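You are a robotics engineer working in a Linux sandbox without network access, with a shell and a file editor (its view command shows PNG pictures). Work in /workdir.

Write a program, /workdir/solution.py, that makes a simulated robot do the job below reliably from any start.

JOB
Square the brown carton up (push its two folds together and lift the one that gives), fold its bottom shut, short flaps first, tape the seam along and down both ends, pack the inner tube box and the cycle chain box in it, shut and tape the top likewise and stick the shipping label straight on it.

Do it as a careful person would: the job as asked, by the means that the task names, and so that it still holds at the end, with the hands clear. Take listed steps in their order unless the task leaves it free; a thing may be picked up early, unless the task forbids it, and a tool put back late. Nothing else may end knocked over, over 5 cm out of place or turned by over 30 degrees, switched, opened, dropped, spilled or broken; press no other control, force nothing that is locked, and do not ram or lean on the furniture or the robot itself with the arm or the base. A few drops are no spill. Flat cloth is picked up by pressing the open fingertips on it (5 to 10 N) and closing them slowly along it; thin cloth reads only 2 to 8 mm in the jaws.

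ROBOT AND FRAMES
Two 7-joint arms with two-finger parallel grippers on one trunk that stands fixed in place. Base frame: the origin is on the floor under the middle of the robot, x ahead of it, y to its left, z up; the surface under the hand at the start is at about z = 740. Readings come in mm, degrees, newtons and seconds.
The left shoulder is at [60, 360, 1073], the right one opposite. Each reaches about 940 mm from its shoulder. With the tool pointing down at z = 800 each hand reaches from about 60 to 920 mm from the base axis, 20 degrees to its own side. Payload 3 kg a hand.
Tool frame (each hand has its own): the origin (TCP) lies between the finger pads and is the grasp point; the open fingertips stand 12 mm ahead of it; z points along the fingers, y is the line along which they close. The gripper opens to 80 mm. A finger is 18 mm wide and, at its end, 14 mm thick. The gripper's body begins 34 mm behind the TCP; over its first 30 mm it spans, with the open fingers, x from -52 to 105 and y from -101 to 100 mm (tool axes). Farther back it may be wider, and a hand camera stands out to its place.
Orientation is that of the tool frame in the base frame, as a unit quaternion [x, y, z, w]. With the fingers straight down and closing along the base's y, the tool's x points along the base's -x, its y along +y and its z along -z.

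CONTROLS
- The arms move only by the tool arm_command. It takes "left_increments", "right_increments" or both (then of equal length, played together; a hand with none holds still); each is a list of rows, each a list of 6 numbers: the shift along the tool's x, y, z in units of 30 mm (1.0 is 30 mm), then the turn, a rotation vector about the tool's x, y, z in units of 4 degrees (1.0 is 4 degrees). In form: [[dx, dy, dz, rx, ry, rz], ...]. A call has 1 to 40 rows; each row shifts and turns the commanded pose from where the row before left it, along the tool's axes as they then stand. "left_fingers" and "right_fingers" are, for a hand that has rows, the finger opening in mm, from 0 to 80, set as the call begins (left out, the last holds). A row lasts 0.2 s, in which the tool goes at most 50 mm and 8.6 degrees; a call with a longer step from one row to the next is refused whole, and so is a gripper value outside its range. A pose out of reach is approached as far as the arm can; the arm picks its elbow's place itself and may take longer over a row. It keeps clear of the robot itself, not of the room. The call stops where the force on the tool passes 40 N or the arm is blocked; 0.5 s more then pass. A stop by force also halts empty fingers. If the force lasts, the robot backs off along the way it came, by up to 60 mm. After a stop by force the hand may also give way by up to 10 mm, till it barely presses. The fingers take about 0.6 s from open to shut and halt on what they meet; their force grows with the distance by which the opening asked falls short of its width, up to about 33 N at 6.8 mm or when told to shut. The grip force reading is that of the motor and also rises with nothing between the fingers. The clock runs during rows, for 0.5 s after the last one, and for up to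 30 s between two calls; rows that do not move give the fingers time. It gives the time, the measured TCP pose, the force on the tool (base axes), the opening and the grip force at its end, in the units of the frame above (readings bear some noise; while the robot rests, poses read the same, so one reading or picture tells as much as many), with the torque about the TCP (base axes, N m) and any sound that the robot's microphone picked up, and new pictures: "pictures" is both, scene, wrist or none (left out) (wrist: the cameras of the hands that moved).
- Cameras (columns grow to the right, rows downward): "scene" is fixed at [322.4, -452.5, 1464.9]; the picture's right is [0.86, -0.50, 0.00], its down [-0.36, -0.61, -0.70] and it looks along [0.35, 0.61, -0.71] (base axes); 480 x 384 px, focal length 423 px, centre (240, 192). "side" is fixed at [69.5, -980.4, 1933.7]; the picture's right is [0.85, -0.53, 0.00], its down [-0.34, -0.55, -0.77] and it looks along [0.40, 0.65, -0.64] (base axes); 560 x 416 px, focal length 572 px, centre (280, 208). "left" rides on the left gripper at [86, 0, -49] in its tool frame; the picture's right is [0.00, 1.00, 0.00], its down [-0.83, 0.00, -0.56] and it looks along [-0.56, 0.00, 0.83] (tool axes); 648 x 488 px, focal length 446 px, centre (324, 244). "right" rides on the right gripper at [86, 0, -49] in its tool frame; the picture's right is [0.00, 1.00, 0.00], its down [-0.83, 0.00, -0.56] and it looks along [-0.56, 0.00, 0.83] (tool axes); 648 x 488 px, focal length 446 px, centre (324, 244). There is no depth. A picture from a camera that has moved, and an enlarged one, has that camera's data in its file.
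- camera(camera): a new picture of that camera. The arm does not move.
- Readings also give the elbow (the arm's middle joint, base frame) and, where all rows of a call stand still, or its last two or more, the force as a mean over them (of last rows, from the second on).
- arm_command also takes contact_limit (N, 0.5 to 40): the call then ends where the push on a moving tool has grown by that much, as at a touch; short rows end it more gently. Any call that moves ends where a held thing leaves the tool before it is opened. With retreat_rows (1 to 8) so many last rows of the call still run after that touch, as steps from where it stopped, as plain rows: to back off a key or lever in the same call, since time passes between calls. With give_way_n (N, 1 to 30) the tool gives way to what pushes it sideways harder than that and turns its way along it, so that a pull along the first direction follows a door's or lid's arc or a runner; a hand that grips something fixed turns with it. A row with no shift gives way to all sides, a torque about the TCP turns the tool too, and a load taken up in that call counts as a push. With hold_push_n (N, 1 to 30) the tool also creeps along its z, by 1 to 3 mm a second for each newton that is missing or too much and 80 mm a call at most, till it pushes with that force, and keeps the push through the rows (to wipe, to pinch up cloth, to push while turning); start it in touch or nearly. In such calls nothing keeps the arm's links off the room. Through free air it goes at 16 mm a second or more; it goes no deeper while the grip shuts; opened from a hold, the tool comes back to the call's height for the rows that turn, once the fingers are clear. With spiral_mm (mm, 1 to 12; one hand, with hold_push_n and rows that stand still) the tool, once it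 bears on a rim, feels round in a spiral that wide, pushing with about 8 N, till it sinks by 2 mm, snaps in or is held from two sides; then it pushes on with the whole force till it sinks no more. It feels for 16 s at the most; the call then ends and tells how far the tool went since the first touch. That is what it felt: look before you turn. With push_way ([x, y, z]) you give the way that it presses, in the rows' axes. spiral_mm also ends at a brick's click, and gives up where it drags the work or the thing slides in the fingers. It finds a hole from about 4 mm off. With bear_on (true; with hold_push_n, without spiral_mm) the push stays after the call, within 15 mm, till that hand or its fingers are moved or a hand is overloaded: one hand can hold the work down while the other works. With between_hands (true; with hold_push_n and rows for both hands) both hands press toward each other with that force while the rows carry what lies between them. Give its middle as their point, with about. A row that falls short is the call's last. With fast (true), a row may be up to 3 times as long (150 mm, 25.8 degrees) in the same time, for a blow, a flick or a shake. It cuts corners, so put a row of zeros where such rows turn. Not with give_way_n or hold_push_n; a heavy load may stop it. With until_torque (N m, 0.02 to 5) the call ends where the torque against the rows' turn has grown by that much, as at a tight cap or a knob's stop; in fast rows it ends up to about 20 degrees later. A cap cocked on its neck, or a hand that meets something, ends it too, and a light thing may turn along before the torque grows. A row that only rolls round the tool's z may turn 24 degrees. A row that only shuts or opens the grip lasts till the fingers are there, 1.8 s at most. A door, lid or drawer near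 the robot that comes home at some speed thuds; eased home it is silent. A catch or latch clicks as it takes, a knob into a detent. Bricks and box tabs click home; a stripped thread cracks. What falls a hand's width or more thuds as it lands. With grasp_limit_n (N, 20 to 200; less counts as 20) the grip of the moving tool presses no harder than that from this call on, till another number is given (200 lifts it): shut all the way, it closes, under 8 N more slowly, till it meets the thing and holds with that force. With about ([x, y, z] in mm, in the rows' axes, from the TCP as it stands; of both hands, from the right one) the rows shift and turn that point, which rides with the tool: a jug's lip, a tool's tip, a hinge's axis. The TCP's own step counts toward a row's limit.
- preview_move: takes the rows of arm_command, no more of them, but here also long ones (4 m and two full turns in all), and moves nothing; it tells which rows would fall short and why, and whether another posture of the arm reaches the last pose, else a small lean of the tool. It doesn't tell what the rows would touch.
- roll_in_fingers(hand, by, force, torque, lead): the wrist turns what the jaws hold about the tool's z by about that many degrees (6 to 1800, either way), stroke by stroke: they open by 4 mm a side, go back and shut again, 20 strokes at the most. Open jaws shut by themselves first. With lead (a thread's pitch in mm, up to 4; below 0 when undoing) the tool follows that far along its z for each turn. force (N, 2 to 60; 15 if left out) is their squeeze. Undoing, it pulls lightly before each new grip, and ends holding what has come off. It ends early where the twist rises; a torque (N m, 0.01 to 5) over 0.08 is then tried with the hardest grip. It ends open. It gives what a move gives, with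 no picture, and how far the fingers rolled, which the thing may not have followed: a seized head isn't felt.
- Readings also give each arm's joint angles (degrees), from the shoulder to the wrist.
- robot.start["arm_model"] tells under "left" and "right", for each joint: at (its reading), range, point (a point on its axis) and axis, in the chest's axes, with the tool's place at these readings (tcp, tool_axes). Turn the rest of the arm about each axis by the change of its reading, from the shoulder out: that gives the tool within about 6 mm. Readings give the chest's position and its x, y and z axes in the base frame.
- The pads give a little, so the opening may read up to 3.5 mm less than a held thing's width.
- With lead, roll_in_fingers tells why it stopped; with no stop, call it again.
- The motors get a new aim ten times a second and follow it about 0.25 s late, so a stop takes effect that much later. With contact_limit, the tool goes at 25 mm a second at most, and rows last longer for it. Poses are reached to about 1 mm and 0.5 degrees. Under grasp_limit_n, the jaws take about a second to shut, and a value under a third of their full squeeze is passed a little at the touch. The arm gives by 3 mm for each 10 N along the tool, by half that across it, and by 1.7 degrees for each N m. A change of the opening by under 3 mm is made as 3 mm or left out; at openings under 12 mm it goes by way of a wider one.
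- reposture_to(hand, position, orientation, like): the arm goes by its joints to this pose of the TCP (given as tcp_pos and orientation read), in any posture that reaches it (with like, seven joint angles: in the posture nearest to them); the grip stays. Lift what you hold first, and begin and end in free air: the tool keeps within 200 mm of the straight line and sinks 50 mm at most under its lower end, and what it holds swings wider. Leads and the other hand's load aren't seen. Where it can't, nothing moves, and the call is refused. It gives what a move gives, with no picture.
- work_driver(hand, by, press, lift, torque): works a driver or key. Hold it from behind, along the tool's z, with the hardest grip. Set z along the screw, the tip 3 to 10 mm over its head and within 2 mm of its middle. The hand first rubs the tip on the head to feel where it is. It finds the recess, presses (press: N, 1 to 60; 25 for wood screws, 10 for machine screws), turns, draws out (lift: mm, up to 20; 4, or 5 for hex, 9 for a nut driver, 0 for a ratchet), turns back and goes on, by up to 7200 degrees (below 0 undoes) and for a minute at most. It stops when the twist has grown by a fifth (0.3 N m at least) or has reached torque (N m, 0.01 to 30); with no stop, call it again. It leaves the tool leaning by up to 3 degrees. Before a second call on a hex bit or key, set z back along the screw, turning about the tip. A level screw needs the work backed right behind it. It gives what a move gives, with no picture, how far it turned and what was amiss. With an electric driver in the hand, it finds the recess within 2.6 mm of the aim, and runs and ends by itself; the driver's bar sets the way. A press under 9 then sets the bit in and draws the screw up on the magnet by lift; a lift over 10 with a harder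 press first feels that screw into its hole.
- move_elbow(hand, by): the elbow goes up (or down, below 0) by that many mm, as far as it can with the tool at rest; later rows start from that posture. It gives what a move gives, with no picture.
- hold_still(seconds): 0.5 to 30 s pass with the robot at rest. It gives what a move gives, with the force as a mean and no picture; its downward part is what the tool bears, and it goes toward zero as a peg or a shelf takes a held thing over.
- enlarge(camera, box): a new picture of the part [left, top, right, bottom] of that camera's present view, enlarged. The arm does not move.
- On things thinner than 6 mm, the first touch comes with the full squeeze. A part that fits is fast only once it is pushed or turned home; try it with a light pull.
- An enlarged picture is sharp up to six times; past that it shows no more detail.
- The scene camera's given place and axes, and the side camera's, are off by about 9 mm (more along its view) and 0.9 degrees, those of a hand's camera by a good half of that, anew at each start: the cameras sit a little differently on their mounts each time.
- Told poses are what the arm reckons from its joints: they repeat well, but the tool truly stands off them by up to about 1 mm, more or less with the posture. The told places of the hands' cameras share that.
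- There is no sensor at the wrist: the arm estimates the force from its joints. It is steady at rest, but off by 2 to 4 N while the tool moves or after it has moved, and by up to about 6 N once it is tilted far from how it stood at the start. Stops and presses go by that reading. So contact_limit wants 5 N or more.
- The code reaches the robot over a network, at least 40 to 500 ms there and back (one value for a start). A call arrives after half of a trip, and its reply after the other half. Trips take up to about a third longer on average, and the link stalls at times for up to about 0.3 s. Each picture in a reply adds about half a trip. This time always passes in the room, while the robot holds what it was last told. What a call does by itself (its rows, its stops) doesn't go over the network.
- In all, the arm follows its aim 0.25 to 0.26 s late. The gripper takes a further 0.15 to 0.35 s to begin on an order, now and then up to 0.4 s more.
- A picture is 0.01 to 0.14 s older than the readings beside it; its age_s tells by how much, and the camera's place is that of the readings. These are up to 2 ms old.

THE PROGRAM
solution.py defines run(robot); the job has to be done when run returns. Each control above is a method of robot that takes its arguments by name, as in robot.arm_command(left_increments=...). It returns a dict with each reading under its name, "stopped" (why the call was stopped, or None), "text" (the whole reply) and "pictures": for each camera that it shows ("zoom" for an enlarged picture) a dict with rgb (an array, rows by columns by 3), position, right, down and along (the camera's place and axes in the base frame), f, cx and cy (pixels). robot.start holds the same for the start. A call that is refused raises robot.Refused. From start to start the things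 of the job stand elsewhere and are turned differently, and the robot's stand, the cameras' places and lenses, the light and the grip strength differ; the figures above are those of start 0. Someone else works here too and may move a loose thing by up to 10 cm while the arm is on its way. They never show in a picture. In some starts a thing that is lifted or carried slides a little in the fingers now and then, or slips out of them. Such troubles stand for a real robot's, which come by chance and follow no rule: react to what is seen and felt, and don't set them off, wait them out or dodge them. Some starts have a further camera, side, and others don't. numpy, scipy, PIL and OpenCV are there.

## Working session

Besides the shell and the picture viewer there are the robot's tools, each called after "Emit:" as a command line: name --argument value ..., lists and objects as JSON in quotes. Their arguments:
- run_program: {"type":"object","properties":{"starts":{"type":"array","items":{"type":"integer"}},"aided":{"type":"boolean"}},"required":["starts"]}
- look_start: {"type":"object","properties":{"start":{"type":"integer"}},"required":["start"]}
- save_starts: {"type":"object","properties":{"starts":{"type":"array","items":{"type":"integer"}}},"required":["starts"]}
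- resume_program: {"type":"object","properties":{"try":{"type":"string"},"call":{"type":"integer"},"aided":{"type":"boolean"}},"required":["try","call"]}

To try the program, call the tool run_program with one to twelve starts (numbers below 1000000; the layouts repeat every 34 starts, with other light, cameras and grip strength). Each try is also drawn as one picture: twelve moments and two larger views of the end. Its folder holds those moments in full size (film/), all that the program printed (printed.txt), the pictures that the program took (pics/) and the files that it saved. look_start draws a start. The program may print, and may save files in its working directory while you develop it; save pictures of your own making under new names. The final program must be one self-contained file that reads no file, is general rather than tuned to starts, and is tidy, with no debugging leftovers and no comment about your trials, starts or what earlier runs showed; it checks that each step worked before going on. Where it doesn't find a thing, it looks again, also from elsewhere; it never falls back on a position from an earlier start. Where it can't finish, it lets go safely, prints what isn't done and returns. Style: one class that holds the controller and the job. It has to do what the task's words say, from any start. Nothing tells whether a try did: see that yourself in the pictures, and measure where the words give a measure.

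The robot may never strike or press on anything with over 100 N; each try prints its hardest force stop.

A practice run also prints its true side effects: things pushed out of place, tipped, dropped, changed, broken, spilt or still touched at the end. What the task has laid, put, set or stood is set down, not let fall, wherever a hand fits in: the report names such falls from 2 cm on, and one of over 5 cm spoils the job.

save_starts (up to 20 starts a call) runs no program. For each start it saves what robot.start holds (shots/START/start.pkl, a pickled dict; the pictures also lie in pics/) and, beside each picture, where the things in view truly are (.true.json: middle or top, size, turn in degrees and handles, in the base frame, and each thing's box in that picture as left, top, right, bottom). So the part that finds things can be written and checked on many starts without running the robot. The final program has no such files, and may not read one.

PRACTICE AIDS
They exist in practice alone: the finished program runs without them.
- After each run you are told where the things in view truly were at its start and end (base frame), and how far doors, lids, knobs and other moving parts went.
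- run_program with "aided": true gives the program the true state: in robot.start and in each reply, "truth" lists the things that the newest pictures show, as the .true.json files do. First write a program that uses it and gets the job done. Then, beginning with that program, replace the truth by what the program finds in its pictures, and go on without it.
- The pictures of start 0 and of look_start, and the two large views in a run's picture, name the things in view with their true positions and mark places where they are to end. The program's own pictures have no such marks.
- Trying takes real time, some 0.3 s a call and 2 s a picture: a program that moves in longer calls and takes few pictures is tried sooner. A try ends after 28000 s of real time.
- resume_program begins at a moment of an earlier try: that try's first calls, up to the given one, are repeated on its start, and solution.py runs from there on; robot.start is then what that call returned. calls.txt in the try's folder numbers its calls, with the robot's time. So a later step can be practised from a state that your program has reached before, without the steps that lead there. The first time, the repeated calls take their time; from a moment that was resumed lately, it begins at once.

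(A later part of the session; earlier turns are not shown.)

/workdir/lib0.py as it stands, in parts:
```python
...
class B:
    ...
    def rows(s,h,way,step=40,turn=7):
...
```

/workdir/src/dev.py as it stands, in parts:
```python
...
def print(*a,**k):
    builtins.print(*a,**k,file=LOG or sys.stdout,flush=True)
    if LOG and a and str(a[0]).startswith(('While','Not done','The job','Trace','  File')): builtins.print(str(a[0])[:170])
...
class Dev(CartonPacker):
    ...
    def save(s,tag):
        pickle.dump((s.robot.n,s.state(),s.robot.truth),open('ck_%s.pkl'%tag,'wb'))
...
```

```bash
cd /workdir; cat src/5_job.py
```

```text
    # ------------------------------------------------------------------ choosing where to work

    def spots(self, yaws, half, support, spacing=40):
        """Poses within reach at which a rectangle is clear of other things and its support on the table."""
        poses = np.array([place(x, y, yaw) for x in np.arange(250, 800, spacing)
                          for y in np.arange(-500, 450, spacing) for yaw in yaws])
        short = 1 - self.inside_edge(poses, support)
        poses[:, :3, 3] += np.outer(np.where(short < spacing, np.maximum(short, 0), 0), self.edge[:3])
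        reach = np.max([norm(poses[:, :2, 3] - arm["points"][0, :2]) for arm in self.arms.values()], 0)
        near = norm(poses[:, :3, 3] - self.bench) < 240
        poses = poses[near & (reach < 880) & (self.inside_edge(poses, support) > 0)]
        return poses[self.clearance(poses, half) > 12]

    def inside_edge(self, poses, half):
        return (carried(poses, outline_points(half)) @ self.edge[:3] - self.edge[3]).min(-1)

    def clearance(self, poses, half):
        return self.gap(carried(poses, outline_points(half) + 20 * Z), 0, self.solids(("table", "carton")))

    def best_spots(self, spots, tests, costs=0.0, keep=(24, 10, 6)):
        """The spots at which one of each test's scripts can be played best, the best first, and their scores."""
        scores, costs = np.full(len(spots), 20.0), costs + np.zeros(len(spots))
        if not len(spots):
            raise RuntimeError("there is no room on the table")
        for test, count in zip(tests, keep):
            scripts = [test(spot) for spot in spots]
            rated = iter(self.rate([script for options in scripts for script in options], ("carton",)))
            scores = np.minimum(scores, [max((next(rated)[0] for _ in options), default=-99) for options in scripts])
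            order = np.argsort(costs - scores + 100 * (scores < 0))[:count]
            spots, scores, costs = spots[order], scores[order], costs[order]
        good = scores >= min(scores[0], max(scores[0] - 6, 2))
        return spots[good], scores[good]

    def far_left(self, spots):
        return np.maximum(0, norm(spots[:, :2, 3] - self.arms["left"]["points"][0, :2]) - 720) / 8

    def rim(self):
        return UPRIGHT if self.under else UPTURNED

    def closing_spots(self):
        raised, later = shift(self.rim() * Z), self.taping_spots()[:3]
        return self.best_spots(self.spots((-15, 0, 15, 30), (90, 125), (85, 120)), [
            lambda spot: [placed(spot @ raised, self.short_flaps())],
            lambda spot: [placed(spot @ raised, self.long_flaps(*v)) for v in FOLDS],
            lambda spot: [script for _, script in self.turns(spot, later, self.rim())]], keep=(30, 16, 6))[0]

    def taping_spots(self):
        def script(spot, hold):
            return placed(spot @ shift((self.rim() + 6) * Z), self.taping(*hold))

        spots, self.load["right"] = np.zeros((0, 4, 4)), GUN_BALLS
        try:
            for yaws, spacing in (((55, 70, 85, 100, 115), 40), ((70, 78, 85, 92), 22)):
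                spots = np.concatenate([spots, self.spots(yaws, (90, 125), (85, 120), spacing)])
                spots, scores = self.best_spots(spots, [
                    lambda spot: [[step for step in script(spot, HOLDS[0]) if "left" not in step]],
                    lambda spot: [script(spot, hold) for hold in HOLDS]], self.far_left(spots), keep=(50, 10))
                if scores[0] > 6:
                    break
        finally:
            self.load["right"] = NO_BALLS
        return spots if self.under else self.laying_spots(spots, -scores)

    def laying_spots(self, spots, costs=0.0):
        return self.best_spots(spots, [lambda spot: [
            script for end in self.ends_near(spot)[:6] for _, script in self.lay_downs(spot, end)]], costs)[0]

    def ends_near(self, start):
        spots = self.spots((70, 90, 110), (90, 100), (85, 92), 40)
        return spots[np.argsort([distance(spot, start) for spot in spots])]

    def lay_downs(self, start, spot):
        return [self.laying_down(start, spot, roll) for roll in (-60, -45, -30)]

    def stand_ups(self, pose, shear, spots, attitude=None):
        """Ways to take the open carton by a long flap and stand it on one of the spots."""
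        attitude = attitude or self.attitude
        parts, lying = carried(pose, carton_parts(attitude, self.under, shear, *self.flaps)), pose @ ATTITUDES[attitude]
        lying[:3, 3] = parts[:4].mean((0, 1)) - lying[:3, 2] * (self.rim() - 42)
        parts, options = carried(inverse(lying), parts), []
        for spot, hand, flap, way, slant, turn in itertools.product(
                spots, HANDS, parts[4:6], (Y, -Y), (0, 22), (0, 180)):
            grasp, standing = lean(flap.mean(0) + 25 * Z, way, slant), spot @ spin(Z, turn)
            if (lying[:3, :3] @ grasp[:3, 2])[2] < 0.1 and np.trace(lying[:3, :3].T @ standing[:3, :3]) > -0.5:
                options.append((standing, self.standing_up(hand, lying, standing, grasp, parts.reshape(-1, 3))))
        return options

    def turns(self, start, spots, rim):
        return [(spot, self.turning(start, spot @ spin(Z, turn), rim, vec(side, 1, 0), slant))
                for spot in spots for turn, side, slant in ((0, 1, 0), (180, -1, 0), (0, 1, 20))]

    def playable(self, scripts, load=NO_BALLS):
        self.load["right"] = load
        rated = self.rate(scripts, ("carton",))
        self.load["right"] = NO_BALLS
        return max(score for score, _ in rated) > min(0, 3 - self.tries)

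    # ------------------------------------------------------------------ the job

    def slide_flat(self, start, goals):
        """One stroke that slides the flat carton toward one of the goals, around other things."""
        to_middle, half, inward, strokes = shift(FLAT / 2 * X), (FLAT / 2, 121), self.edge[:3], {}
        for goal, share, back, aside in itertools.product(goals, (1, 0.6, 0.3), (0, 50, 100), (0, -40, 40)):
            bulge = aside * np.cross(Z, inward) - back * inward
            way = np.array([shift(bulge * sind(180 * t)) @ between(start, goal, t)
                            for t in np.linspace(0, share, 9)])
            clear = self.clearance(way, half)
            cost = (20 * (1 - share) + distance(start, goal) / 60 + norm(bulge) / 40
                    + max(0, min(clear[0], 8) - clear.min()))
            if self.inside_edge(way, (0, 0)).min() > 45:
                strokes.setdefault(share, []).append((cost, way @ inverse(to_middle)))
        options = []
        for cost, way in (s for group in strokes.values() for s in sorted(group, key=lambda s: s[0])[:8]):
            for near, far in ((35, 335), (35, 250), (120, 335)) if self.shear < 15 else ((160, 345),):
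                if min(self.inside_edge(way @ shift(x * X), (0, 0)).min() for x in (near, far)) > 20:
                    options += [(cost - (far - near) / 40, list(way), dict(zip(hands, (near, far))), slant)
                                for hands in (HANDS, HANDS[::-1]) for slant in (0, 30)]
        for goal, hand in itertools.product(goals, HANDS):
            way = np.array([shift(t * (goal - start)[:3, 3]) @ start for t in (0, 0.5, 1)])
            clear = self.clearance(way, half)
            options.append((max(0, min(clear[0], 8) - clear.min()) + distance(start, goal) / 60
                            + 30 * abs(wrap(heading(goal) - heading(start))) * 3 / distance(start, goal),
                            list(way @ inverse(to_middle)), {hand: 220}, 0))
        costs, ways, spots, slants = zip(*options)
        chosen = self.work("slide the carton", "carton", list(map(self.sliding, ways, spots, slants)), np.array(costs))
        self.expect(ways[chosen][-1] @ to_middle)

    def square_up(self):
        """Square the carton where it lies, or else slide it toward a place with room for that."""
        def script(spot, share):
            return placed(spot @ shift(-FLAT / 2 * X), self.squaring(self.shear, share))

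        def squared(spot, share):
            return spot @ shift((115 - 137 * share) * X)

        def best(spots):
            found = []
            for share in (0, 0.4, 0.8):
                good, scores = self.best_spots(spots, [
                    lambda spot: [script(spot, share)],
                    lambda spot: [way_up for _, way_up in self.stand_ups(squared(spot, share), 80, later)]
                ], [distance(spot, middle) / 60 for spot in spots], (30, 4))
                found.append((scores[0] - share, share, good))
                if scores[0] > 7:
                    break
            return max(found, key=lambda entry: entry[0])

        middle = self.at["carton"] @ shift((110 + 75 * cosd(self.shear) - FLAT / 2) * X)
        later = self.closing_spots()[:2]
        score, share, _ = best(middle[None]) if self.inside_edge(middle, (FLAT / 2 + 10, 52)) > 0 else (-99, 0, ())
        if score < 9 - self.tries:
            spots = self.spots(np.arange(-160, -55, 12), (FLAT / 2 + 15, 121), (FLAT / 2 + 15, 58), 24)
            elsewhere, _, goals = best(spots)
            if score < max(elsewhere - 3, min(elsewhere, -1)):
                return self.slide_flat(middle, goals)
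        self.work("square the carton", "carton", [script(middle, share)])
        self.expect(squared(middle, share), shear=80)

    def stand_up(self):
        options = self.stand_ups(self.at["carton"], self.shear, self.closing_spots()[:5])
        self.carry("stand the carton up", options, "standing")

    def carry(self, what, options, attitude):
        chosen = self.work(what, "carton", [script for _, script in options])
        self.expect(options[chosen][0], attitude=attitude)

    def fold_short_flaps(self):
        script = placed(self.at["carton"] @ shift(self.rim() * Z), self.short_flaps())
        if not self.playable([script]):
            return self.stand_up()
        self.work("fold the short flaps", "carton", [script])
        self.shear, self.flaps = 90, np.r_[self.flaps[:2], 69, 69]

    def fold_long_flaps(self):
        scripts = [placed(self.at["carton"] @ shift(self.rim() * Z), self.long_flaps(hand, first, self.flaps[:2]))
                   for hand, first in FOLDS if first[0] * (self.flaps[0] - self.flaps[1]) > -15]
        if not self.playable(scripts):
            return self.stand_up()
        self.work("fold the long flaps", "carton", scripts)
        self.shear, self.flaps = 90, vec(53, 53, 80, 80)

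    def tape(self):
        """Tape the seam, or else first turn the carton so that the gun can run along it."""
        top = self.at["carton"] @ shift((self.rim() + 6) * Z)
        scripts = [placed(top, self.taping(*hold, tilt)) for tilt in (22, 30, 14) for hold in HOLDS]
        if not self.playable(scripts, GUN_BALLS):
            turns = self.turns(self.at["carton"], self.taping_spots(), self.rim())
            return self.carry("turn the carton", turns, "standing")
        level = self.take_gun()
        try:
            self.play(self.aim_gun(top, scripts, level))
            self.flaps, self.tape_laid = np.full(4, 90.0), True
        finally:
            if self.holds("right"):
                self.put_gun_down()

    def aim_gun(self, top, scripts, level):
        """Bring the gun to the start of one of the scripts, sitting square in the jaws; gives that script."""
        for _ in range(4):
            chosen = self.prepare("tape the seam", scripts, np.add.outer([0, 1, 6], [0, 0.5, 1]).ravel(), ("carton",))
            turned = self.handle_angle() - level
            if turned < -3:
                break
            if turned < 2:
                if not self.in_place("carton", ["left"]):
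                    raise RuntimeError("the carton is not where it was")
                return scripts[chosen]
            cures = [placed(top, self.straightening(*way)) for way in itertools.product((-40, 30), (0, -20), (45, 70))]
            self.play(cures[self.prepare("straighten the gun", cures)])
        raise RuntimeError("the gun does not sit square in the hand")

    def inspect_tape(self):
        """See from either end that tape runs along the seam and down: it is redder than card, or glares."""
        top, self.tape_laid = self.at["carton"] @ shift((self.rim() + 6) * Z), False
        if np.mean(self.flaps[:2]) < 66:
            raise RuntimeError("the flaps stand open")
        for end in (top, top @ spin(Z, 180)):
            view = self.look_at_end(end)
            wall_in_sight = carried(inverse(end), view["camera"][:3, 3])[1] < -160
            for y, z in [(0, 0), (-35, 0), (-70, 0), (-98, 0)] + [(-112, -14), (-112, -28)] * int(wall_in_sight):
                at = self.project(view, carried(end, patch((-56, y, z), (56, y, z), 4)))
                redder, glare = (np.median(across[11:18]) - np.median(np.r_[across[:4], across[-4:]]) for across in (
                    self.pixels(view["redness"], at), np.log(self.pixels(view["light"], at))))
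                in_sight = (self.pixels(view["kinds"], at) != HIDDEN).all()
                if in_sight and redder + 2 * max(0, glare) < (0.22 if z else 0.1):
                    raise RuntimeError("a stretch of the seam or of an end is bare")
        self.flaps, self.taped = np.full(4, 90.0), True

    def look_at_end(self, end):
        """A picture of the top's end at -y: from in front of it, or else from wherever a hand gets."""
        target = carried(end, -90 * Y)
        for reach, slants, aside in ((340, (-5, -18), 35), (260, (5, -10, -25), 49)):
            with contextlib.suppress(RuntimeError):
                return self.look(target, reach, 1, slants, heading(end) + 90 + np.arange(-aside, aside + 1, 14))[0]
        return self.look(target, 380, 1)[0]

    def see_gun(self):
        """Find the gun, and turn it over if it lies with its side plate up."""
        for _ in range(3):
            pose = self.see("tape gun")
            if self.looks["tape gun"] is not FLIPPED_GUN:
                return pose
            scripts = [placed(pose, self.righting(hand, turn)) for hand in HANDS for turn in (90, -90)]
            self.play(scripts[self.prepare("turn the tape gun over", scripts, ignore=("tape gun",))])
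        raise RuntimeError("the tape gun does not stay the right way up")

    def take_gun(self):
        """Lift the gun; gives its handle's angle in the jaws while it still lay on the table."""
        grasp = self.see_gun() @ GUN_GRASP
        self.work("take the tape gun", "tape gun", [[
            dict(right=[shift(110 * Z) @ grasp], fingers=dict(right=60)), dict(right=[grasp], step=5, wary=True),
            dict(fingers=dict(right=0), rest=5, holds="right")]])
        if self.gun_place is None:
            self.gun_place = self.at["tape gun"]
        self.load["right"], level = GUN_BALLS, self.handle_angle()
        del self.things["tape gun"]
        self.play([dict(right=[shift(200 * Z) @ grasp], step=15, holds="right")])
        return level

    def put_gun_down(self):
        grasp = self.gun_place @ GUN_GRASP
        self.at["tape gun"] = self.gun_place
        script = [dict(right=[shift(h * Z) @ grasp for h in (200, 20)], step=15, holds="right"),
                  dict(right=[grasp], step=4), dict(fingers=dict(right=50), rest=4),
                  dict(right=[shift(120 * Z) @ grasp], step=20)]
        self.prepare("put the tape gun back", [script], ignore=("table",))
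        self.play(script)
        self.load["right"] = NO_BALLS
        self.mark("tape gun", self.gun_place)
        if self.in_place("tape gun", ["right"]):
            self.gun_place = None

    def return_gun(self):
        """Bring a gun that got out of the hand back to its place."""
        if not self.holds("right"):
            if distance(self.see_gun(), self.gun_place) < 30:
                self.gun_place = None
                return
            self.take_gun()
        self.put_gun_down()

    def turn_over(self):
        """Lay the carton, its bottom taped, on an end wall, from where it can be stood upright."""
        if not self.under:
            self.attitude, self.under, self.flaps, self.taped = "on its head", 90, np.zeros(4), False
        start, later = self.at["carton"], self.closing_spots()[:3]
        ends, scores = self.best_spots(self.ends_near(start)[:70], [
            lambda end: [script for _, script in self.lay_downs(start, end)],
            lambda end: [script for _, script in self.stand_ups(
                self.lay_downs(start, end)[0][0], 90, later, "on its end")]], keep=(30, 4))
        if scores[0] > -1:
            options = [option for end in ends for option in self.lay_downs(start, end)]
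            return self.carry("lay the carton down", options, "on its end")
        spots = self.laying_spots(self.spots((75, 100), (90, 125), (85, 120), 50))
        self.carry("shift the carton", self.turns(start, spots[:8], UPTURNED), "on its head")

    def packings(self, name, box):
        """Ways to take a box from the pose `box` into the carton's free half, each with its cost."""
        _, width, height = self.looks[name]["size"]
        carton, options = self.at["carton"], []
        taken = [carried(inverse(carton), self.at[other][:3, 3])[1] for other in GOODS if other not in self.to_pack]
        grasps = [(0, 4, 0), (0, 0, 0), (-22, 4, 0), (22, 4, 0), (0, 4, -20), (-22, 4, -20), (22, 4, -20)]
        for hand, turn, (along, depth, slant), half, side in itertools.product(
                HANDS, (0, 180), grasps, (0, 180), [-np.copysign(1, taken[0])] if taken else (1, -1)):
            grasp = spin(Z, turn) @ lean(vec(along, 0, height - depth), X, slant)
            release = carton @ shift(vec(0, 37 * side, 134 + depth - height)) @ spin(Z, half) @ grasp
            if self.clear_of_carton(box @ grasp):
                cost = abs(along) / 8 - slant / 4 - depth / 2
                options.append((cost, self.packing(hand, box @ grasp, release, width)))
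        return options

    def clear_of_carton(self, tool):
        return self.gap(carried(tool, HAND_BALLS[:, :3]), HAND_BALLS[:, 3], self.things["carton"]) > 5

    def pack(self):
        """Put the next box into the carton, or else first drag it to where a hand can take it."""
        name = self.to_pack[0]
        if self.tries > 1 and self.seen_inside(name):
            return
        options = self.packings(name, self.see(name))
        rated = self.rate([script for _, script in options], (name, "carton"))
        options = [option for option, (score, _) in zip(options, rated) if score > 4 * (1 < self.tries < 7)]
        if not options:
            return self.to_pack.reverse() if len(self.to_pack) > 1 and self.tries % 2 else self.drag(name)
        costs, scripts = zip(*options)
        self.work("pack the " + name, name, scripts, np.array(costs))
        if not self.seen_inside(name):
            raise RuntimeError("the %s is not seen in the carton" % name)

    def seen_inside(self, name):
        """Look into the carton, and tick the box off if it is there."""
        carton, marks = self.at["carton"] @ shift(7 * Z), self.looks[name]["marks"][:1]
        pose, score = self.search(self.look(carried(carton, 60 * Z), 420, 1, (30, 24)), marks, carton, 70, 96)
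        if score > 0 and (np.abs(carried(inverse(carton), pose[:3, 3])) < (60, 95, 1)).all():
            self.at[name] = pose
            del self.things[name]
            self.to_pack.remove(name)
        return name not in self.to_pack

    def drag(self, name):
        box, (length, width, height) = self.at[name], self.looks[name]["size"]
        half, others = (length / 2, width / 2), self.solids(("table", name))
        ways = np.array([[shift(part * reach * vec(cosd(a), sind(a), 0)) @ box for part in (0, 0.3, 0.6, 1)]
                         for a in range(0, 360, 30) for reach in (50, 90, 130)])
        gaps = self.gap(carried(ways, outline_points(half) + 20 * Z), 0, others)
        goals = ways[(gaps.min(1) > np.minimum(gaps[:, 0], 6) - 3) & (self.inside_edge(ways[:, -1], half) > 0), -1]
        del self.things[name]
        try:
            goals = self.best_spots(goals, [lambda goal: [script for _, script in self.packings(name, goal)]],
                                    [distance(goal, box) / 20 for goal in goals], (4,))[0]
        finally:
            self.mark(name, box)
        tops = [shift(height * Z) @ spin(Z, a) for a in range(0, 360, 30)]
        options = [(goal, self.dragging(hand, box @ top, goal @ top, slant), abs(slant) / 2)
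                   for goal, hand, top, slant in itertools.product(goals, HANDS, tops, (0, -25, 25))
                   if self.clear_of_carton(box @ top @ lean(0 * Z, X, slant))]
        if not options:
            raise RuntimeError("no hand gets at the " + name)
        goals, scripts, costs = zip(*options)
        self.mark(name, goals[self.work("drag the " + name, name, scripts, np.array(costs))])

    @staticmethod
    def label_spots(carton):
        """Where the label's frame may come to lie: along either half of the top, either way round."""
        return [carton @ spin(Z, turn) @ shift(vec(side, -20, UPRIGHT + 6 - 75))
                for turn in (0, 180) for side in (-33, 33)]

    def label_options(self, label, grips, carton):
        return [(hand, grip, placed(label, self.peeling(hand, grip)) + placed(spot, self.labelling(hand, grip)))
                for hand, grip in grips for spot in self.label_spots(carton)]

    def take_label(self):
        """Pinch the label off its feeder, or else first move the carton to where it can be laid on."""
        label, carton = self.see("label"), self.at["carton"]
        del self.things["label"][1:]                     # only the feeder itself is now to be kept clear of
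        grips = [(hand, shift((12.6 * (1 - cosd(aside)) - 9.5 * sind(abs(aside))) * Z) @ spin(Z, roll) @ spin(Y, aside))
                 for aside in range(-60, 61, 15) for hand in HANDS for roll in (90, -90)]
        rated = self.rate([placed(label, self.peeling(*grip)) for grip in grips])
        grips = [grips[i] for i in np.argsort([-score for score, _ in rated])[:14]]
        hands, grasps, scripts = zip(*self.label_options(label, grips, carton))
        if max(score for score, _ in self.rate(scripts)) < 4 - 2 * self.tries:
            spots = self.best_spots(self.spots(range(30, 151, 20), (90, 125), (85, 120), 70), [
                lambda spot: [script for _, script in self.turns(carton, [spot], UPRIGHT)],
                lambda spot: [script for *_, script in self.label_options(label, grips[:6], spot)]], keep=(70, 4))[0]
            return self.carry("turn the carton", self.turns(carton, spots, UPRIGHT), "standing")
        chosen = self.prepare("take the label", scripts, np.array([6 * (1 - grasp[2, 2]) for grasp in grasps]))
        if not self.in_place("label", [hands[chosen]]):
            raise RuntimeError("the label is not where it was")
        self.play(scripts[chosen][:4])
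        self.busy, self.label_grip = {hands[chosen]}, grasps[chosen]
        self.play(scripts[chosen][4:6])
        self.hover_label(hands[chosen])

    def hover_label(self, hand):
        """Bring the label over the carton; gives its spot there and the rest of the script."""
        spots = self.label_spots(self.at["carton"])
        scripts = [placed(spot, self.labelling(hand, self.label_grip)) for spot in spots]
        direct = [[{hand: [self.aim[hand]]}] + script for script in scripts]
        try:
            chosen = self.prepare("carry the label over", direct, np.array([
                distance(self.aim[hand], script[0][hand][0]) / 40 for script in scripts]))
        except RuntimeError:
            self.busy = set()
            chosen = self.prepare("bring the label over", scripts)
        finally:
            self.busy = {hand}
        self.play(scripts[chosen][:1])
        return spots[chosen], scripts[chosen][1:]

    def see_twist(self, hand):
        """Take note, by the other hand's camera, of whether the label has turned in the fingers."""
        pinch = self.tool(hand) @ inverse(self.label_grip) @ frame(np.zeros(3), X, Y)
        for view in self.look(carried(pinch, 60 * Y), 380, 1)[:-1]:
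            pose = self.search([view], [(scatter(hanging_label(18), 12), ("white",))], pinch, 0, 36)[0]
            pose, _, share = self.fit([view], hanging_label, ("white",), pose, [18], [2])
            twist = heading(inverse(pinch) @ pose)
            if share > 0.65 and abs(twist) > 6:
                self.label_grip = spin(X, -twist) @ self.label_grip

    def stick_label(self):
        """Lay the label on the carton and let go of it, the other hand keeping it down if it gets there."""
        hand, = self.busy
        self.hover_label(hand)
        self.see_twist(hand)
        spot, script = self.hover_label(hand)
        if not self.in_place("carton", [hand]):
            raise RuntimeError("the carton is not where it was")
        self.play(script[:2])
        self.label_spot = spot
        try:
            holding = [pressing[:3] for pressing in self.pressings([OTHER[hand]])]
            holding = holding[self.prepare("hold the label down", holding)]
            self.play(holding)
        except RuntimeError:
            holding = []
        self.busy = set()
        self.play(script[2:] + [dict(step, step=20) for step in holding[:1]])

    def pressings(self, hands):
        return [placed(self.label_spot, self.pressing_label(hand, way, slant)) for hand in hands
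                for way, slant in ((Y, 0), (-Y, 0), (Y, -25), (-Y, 25))]

    def press_label(self):
        """Find the label on the carton, press it down all along and see that it lies straight."""
        self.find_label()
        scripts = self.pressings(HANDS)
        self.play(scripts[self.prepare("press the label down", scripts)])
        self.find_label()
        self.labelled = True
        if abs(wrap(heading(self.label_spot) - heading(self.at["carton"]), 180)) > 8:
            raise RuntimeError("the label is not straight")

    def find_label(self):
        looks, near, self.label_spot = LOOKS["label"], self.label_spot, None
        views = self.look(carried(near, 75 * Z), 400)
        pose, score = self.search(views, looks["marks"][:1], near, 112, 36)
        if score < 0.6:
            raise RuntimeError("the label is not seen on the carton")
        self.label_spot = self.fit(views, lambda: looks["outline"], looks["colours"], pose)[0]

    def work(self, what, thing, scripts, costs=0.0):
        """Play the best of some scripts on a thing, if that is still in its place; gives its number."""
        chosen = self.prepare(what, scripts, costs, (thing, "carton"))
        if not self.in_place(thing, [hand for hand in HANDS if hand in scripts[chosen][0]]):
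            raise RuntimeError("the %s is not where it was" % thing)
        self.play(scripts[chosen])
        return chosen

    def next_step(self):
        """What the job needs next, by how the carton was last seen."""
        side = "top" if self.under else "bottom"
        if self.gun_place is not None:
            return "putting the tape gun back", self.return_gun
        if self.attitude == "on its head" or (self.taped and not self.under):
            return "turning the carton over", self.turn_over
        if self.attitude != "standing":
            if abs(self.shear - 90) > 40:
                return "squaring the carton", self.square_up
            return "standing the carton up, %s uppermost" % side, self.stand_up
        if self.tape_laid:
            return "inspecting the %s's tape" % side, self.inspect_tape
        if self.under and self.to_pack:
            return "packing the " + self.to_pack[0], self.pack
        if min(self.flaps[2:]) < 40 and max(self.flaps[:2]) < 30:
            return "folding the %s's short flaps" % side, self.fold_short_flaps
        if min(self.flaps[:2]) < 30:
            return "folding the %s's long flaps" % side, self.fold_long_flaps
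        if not self.taped:
            return "taping the " + side, self.tape
        if self.label_spot is None:
            return ("sticking the label on", self.stick_label) if self.busy else ("taking the label", self.take_label)
        return None if self.labelled else ("pressing the label down", self.press_label)

    def run(self):
        tried, what = collections.Counter(), "finding the things"
        troubles = RuntimeError, np.linalg.LinAlgError, self.robot.Refused
        try:
            self.survey()
            while self.next_step():
                what, step = self.next_step()
                self.tries = tried[what] = tried[what] + 1
                if self.tries > 8:
                    raise RuntimeError("it failed again and again")
                try:
                    step()
                except troubles as trouble:
                    print("While %s, %s; looking again." % (what, trouble))
                if self.label_spot is None and self.load["right"] is NO_BALLS:
                    self.see_carton()
            print("The job is done.")
        except troubles as trouble:
            self.busy, self.load = set(), dict.fromkeys(HANDS, NO_BALLS)
            self.back_off([hand for hand in HANDS if self.asked[hand] == 0])
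            print("Not done: %s and what follows it (%s)." % (what, trouble))
```

```bash
cd /workdir; cat tools/mont.py; cat runs/105_start1031/pics/601_left.json | head -30; sed -n 595,612p runs/105_start1031/calls.txt
```

```text
import pickle,sys,numpy as np
from PIL import Image,ImageDraw
cam=sys.argv[1]; ids=list(map(int,sys.argv[3:]))
ims=[]
for s in ids:
    st=pickle.load(open(f'shots/{s}/start.pkl','rb'))
    im=Image.fromarray(st['pictures'][cam]['rgb']); ImageDraw.Draw(im).text((5,5),str(s),fill=(255,255,0)); ims.append(im)
w,h=ims[0].size; n=4 if w<600 else 3
M=Image.new('RGB',(w*n,h*((len(ims)+n-1)//n)))
for i,im in enumerate(ims): M.paste(im,(w*(i%n),h*(i//n)))
M.save(sys.argv[2])
{"position": [597.9, 9.8, 1227.2], "right": [-1.0, -0.0035, 0.0032], "down": [-0.0033, 0.9972, 0.074], "along": [-0.0034, 0.074, -0.9972], "f": 446.3, "cx": 324.0, "cy": 244.0, "age_s": 0.036}595 1294.8 s arm_command
596 1297.1 s reposture_to
597 1299.6 s reposture_to
598 1302.1 s reposture_to
599 1303.4 s hold_still
600 1303.6 s camera
601 1305.0 s hold_still
602 1305.2 s camera
603 1313.4 s reposture_to
604 1315.7 s reposture_to
605 1318.8 s reposture_to
606 1320.0 s hold_still
607 1320.2 s camera
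608 1321.7 s hold_still
609 1321.9 s camera
610 1323.5 s arm_command
611 1325.6 s arm_command
612 1328.1 s arm_command
```

```bash
cd /workdir; cat > tools/sheet.py <<'E'
"""sheet.py RUN out cols width first last : contact sheet of a run's own pictures"""
import sys,glob,os
from PIL import Image,ImageDraw
run,out,cols,w,a,b=sys.argv[1],sys.argv[2],*map(int,sys.argv[3:7])
fs=[f for f in sorted(glob.glob(f'runs/{run}/pics/*.png')) if a<=int(os.path.basename(f)[:3])<=b]
h=w*3//4
M=Image.new('RGB',(w*cols,h*((len(fs)+cols-1)//cols)))
for i,f in enumerate(fs):
    im=Image.open(f).convert('RGB').resize((w,h),Image.LANCZOS); d=ImageDraw.Draw(im); d.rectangle((0,0,60,12),fill=0); d.text((2,1),os.path.basename(f)[:5],fill=(255,255,0)); M.paste(im,(w*(i%cols),h*(i//cols)))
M.save(out)
E
python3 tools/sheet.py 105_start1031 /tmp/s1.png 8 200 540 900; python3 tools/sheet.py 105_start1037 /tmp/s2.png 8 200 380 900
```

```text
(no output)
```

View /tmp/s1.png

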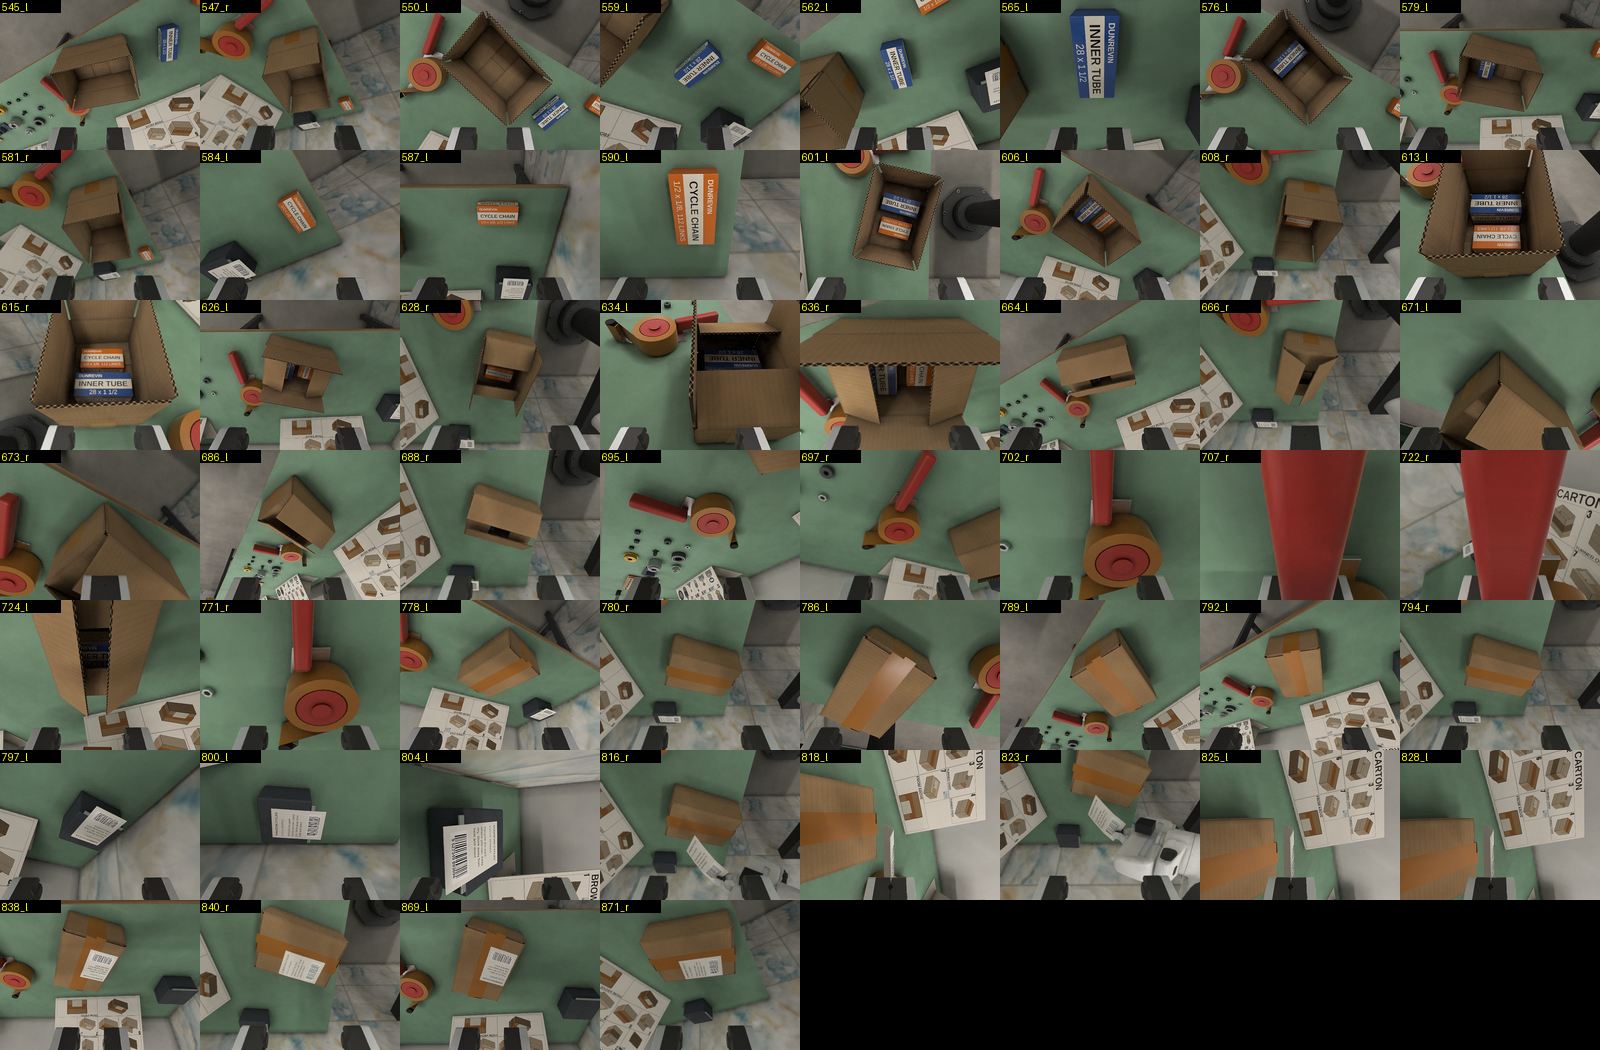

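View /tmp/s2.png

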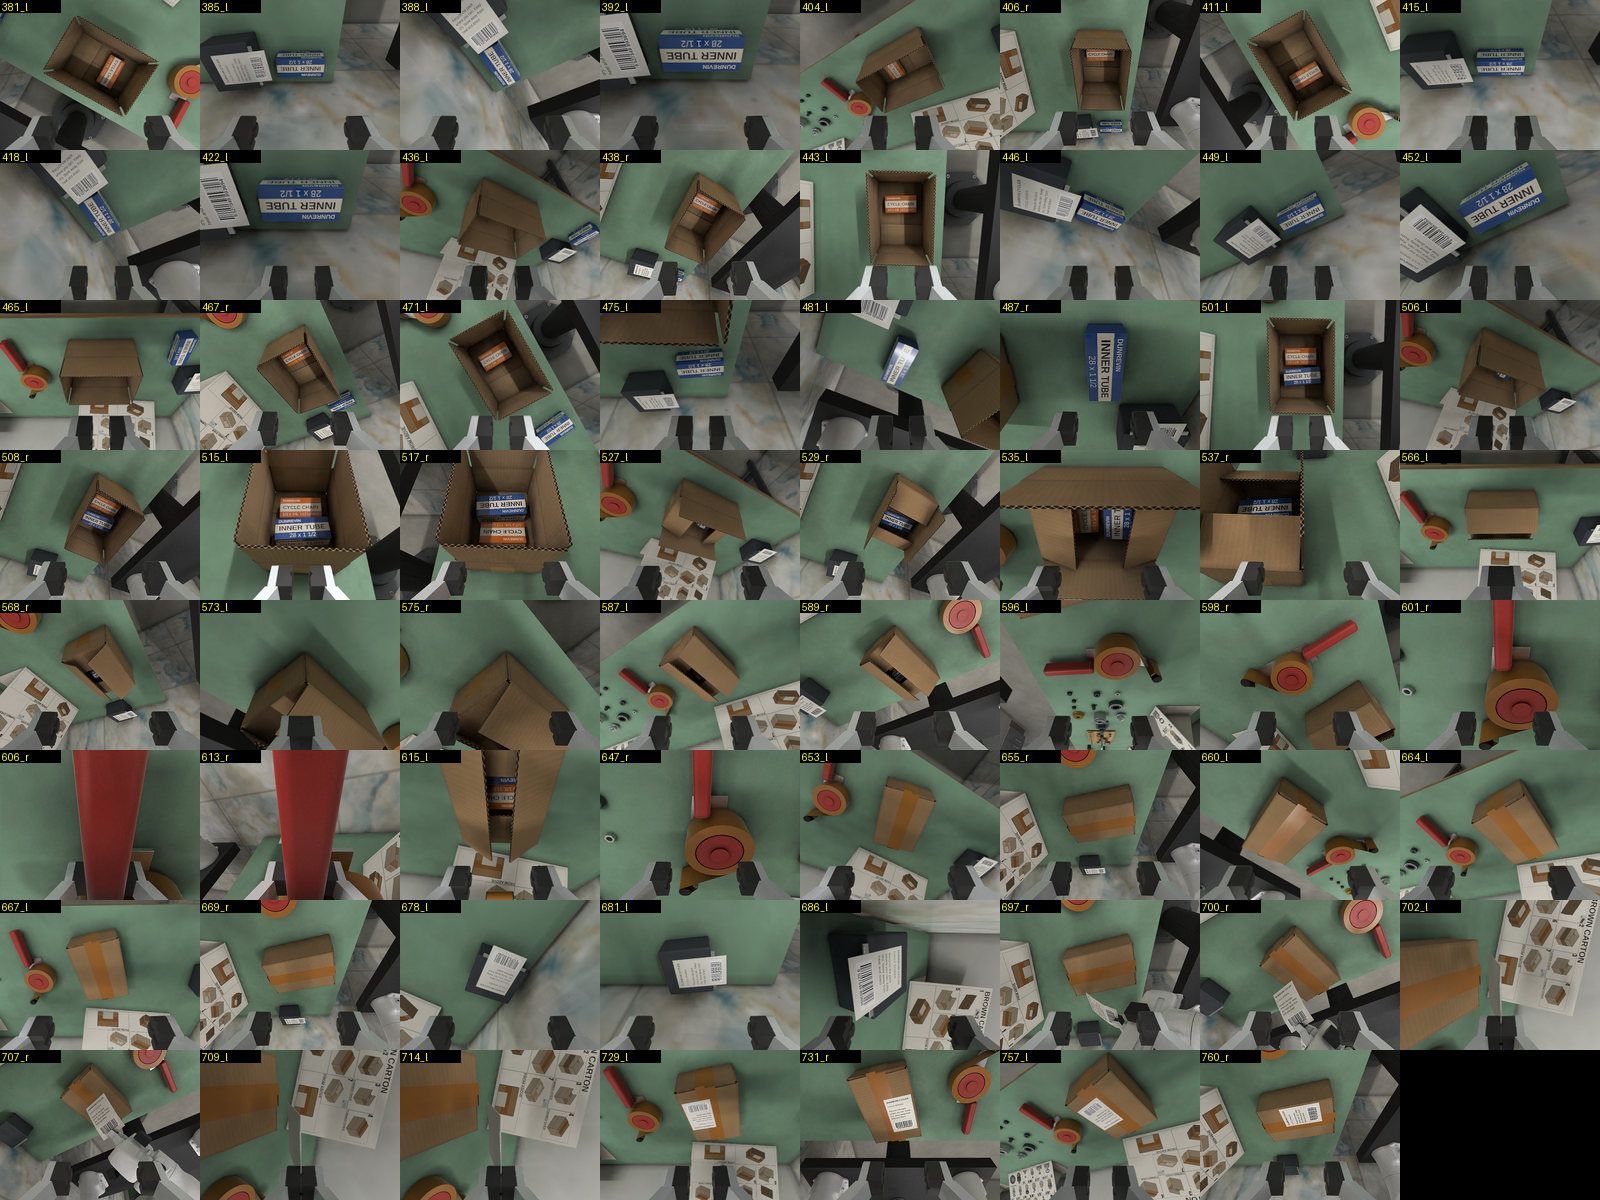

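```bash
cd /workdir; cat > tools/ends.py <<'E'
"""ends.py BATCH out starts.. : the tape inspection pictures of each run (after each taping)"""
import sys,glob,os,numpy as np
from PIL import Image,ImageDraw
batch,out=sys.argv[1:3]; rows=[]
for s in sys.argv[3:]:
    fs=sorted(glob.glob(f'runs/{batch}_start{s}/pics/*.png')); red=[]
    for f in fs:
        a=np.asarray(Image.open(f).convert('RGB').resize((81,61))).astype(float)
        red.append(((a[...,0]>2.0*a[...,1])&(a[...,0]>2.0*a[...,2])&(a[...,0]>60)).mean())
    red=np.array(red); big=[i for i in range(len(fs)) if red[i]>0.2]
    ends=[i for i in big if not any(0<j-i<=4 for j in big)]
    row=[]
    for i in ends:
        js=[j for j in range(i+1,min(i+5,len(fs))) if 0.04<red[j]<0.2 and 'right' in fs[j]]
        if js and js[0]+4<len(fs): row+=[fs[js[0]+3],fs[js[0]+4]]
    print(s,[os.path.basename(f)[:5] for f in row]); rows.append((s,row))
w,h=400,300; n=max(len(r) for _,r in rows)
M=Image.new('RGB',(w*n,h*len(rows)))
for k,(s,row) in enumerate(rows):
    for i,f in enumerate(row):
        im=Image.open(f).convert('RGB').crop((84,30,564,390)).resize((w,h),Image.LANCZOS); d=ImageDraw.Draw(im); d.rectangle((0,0,90,12),fill=0); d.text((2,1),s+' '+os.path.basename(f)[:5],fill=(255,255,0)); M.paste(im,(w*i,h*k))
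M.save(out)
E
python3 tools/ends.py 105 /tmp/e1.png 1024 1026 1029 1031; python3 tools/ends.py 105 /tmp/e2.png 1032 1037 1040 1049;  python3 tools/ends.py 105 /tmp/e3.png 1021 1046
```

```text
1024 ['269_l', '274_l', '543_l', '547_l']
1026 ['274_l', '279_l', '592_l', '596_l']
1029 ['273_l', '277_l', '548_l', '552_l']
1031 ['384_l', '388_l', '786_l', '789_l']
1032 ['288_r', '292_l', '604_r', '611_l']
1037 ['271_r', '274_l', '660_l', '664_l']
1040 ['268_r', '273_l', '590_r', '593_l']
1049 ['325_r', '331_l', '669_r', '675_l']
1021 ['294_l', '297_l', '398_l', '402_l', '694_l', '698_l']
1046 ['251_r', '257_r', '277_l', '279_r', '355_l', '359_l', '614_l', '618_l']
```

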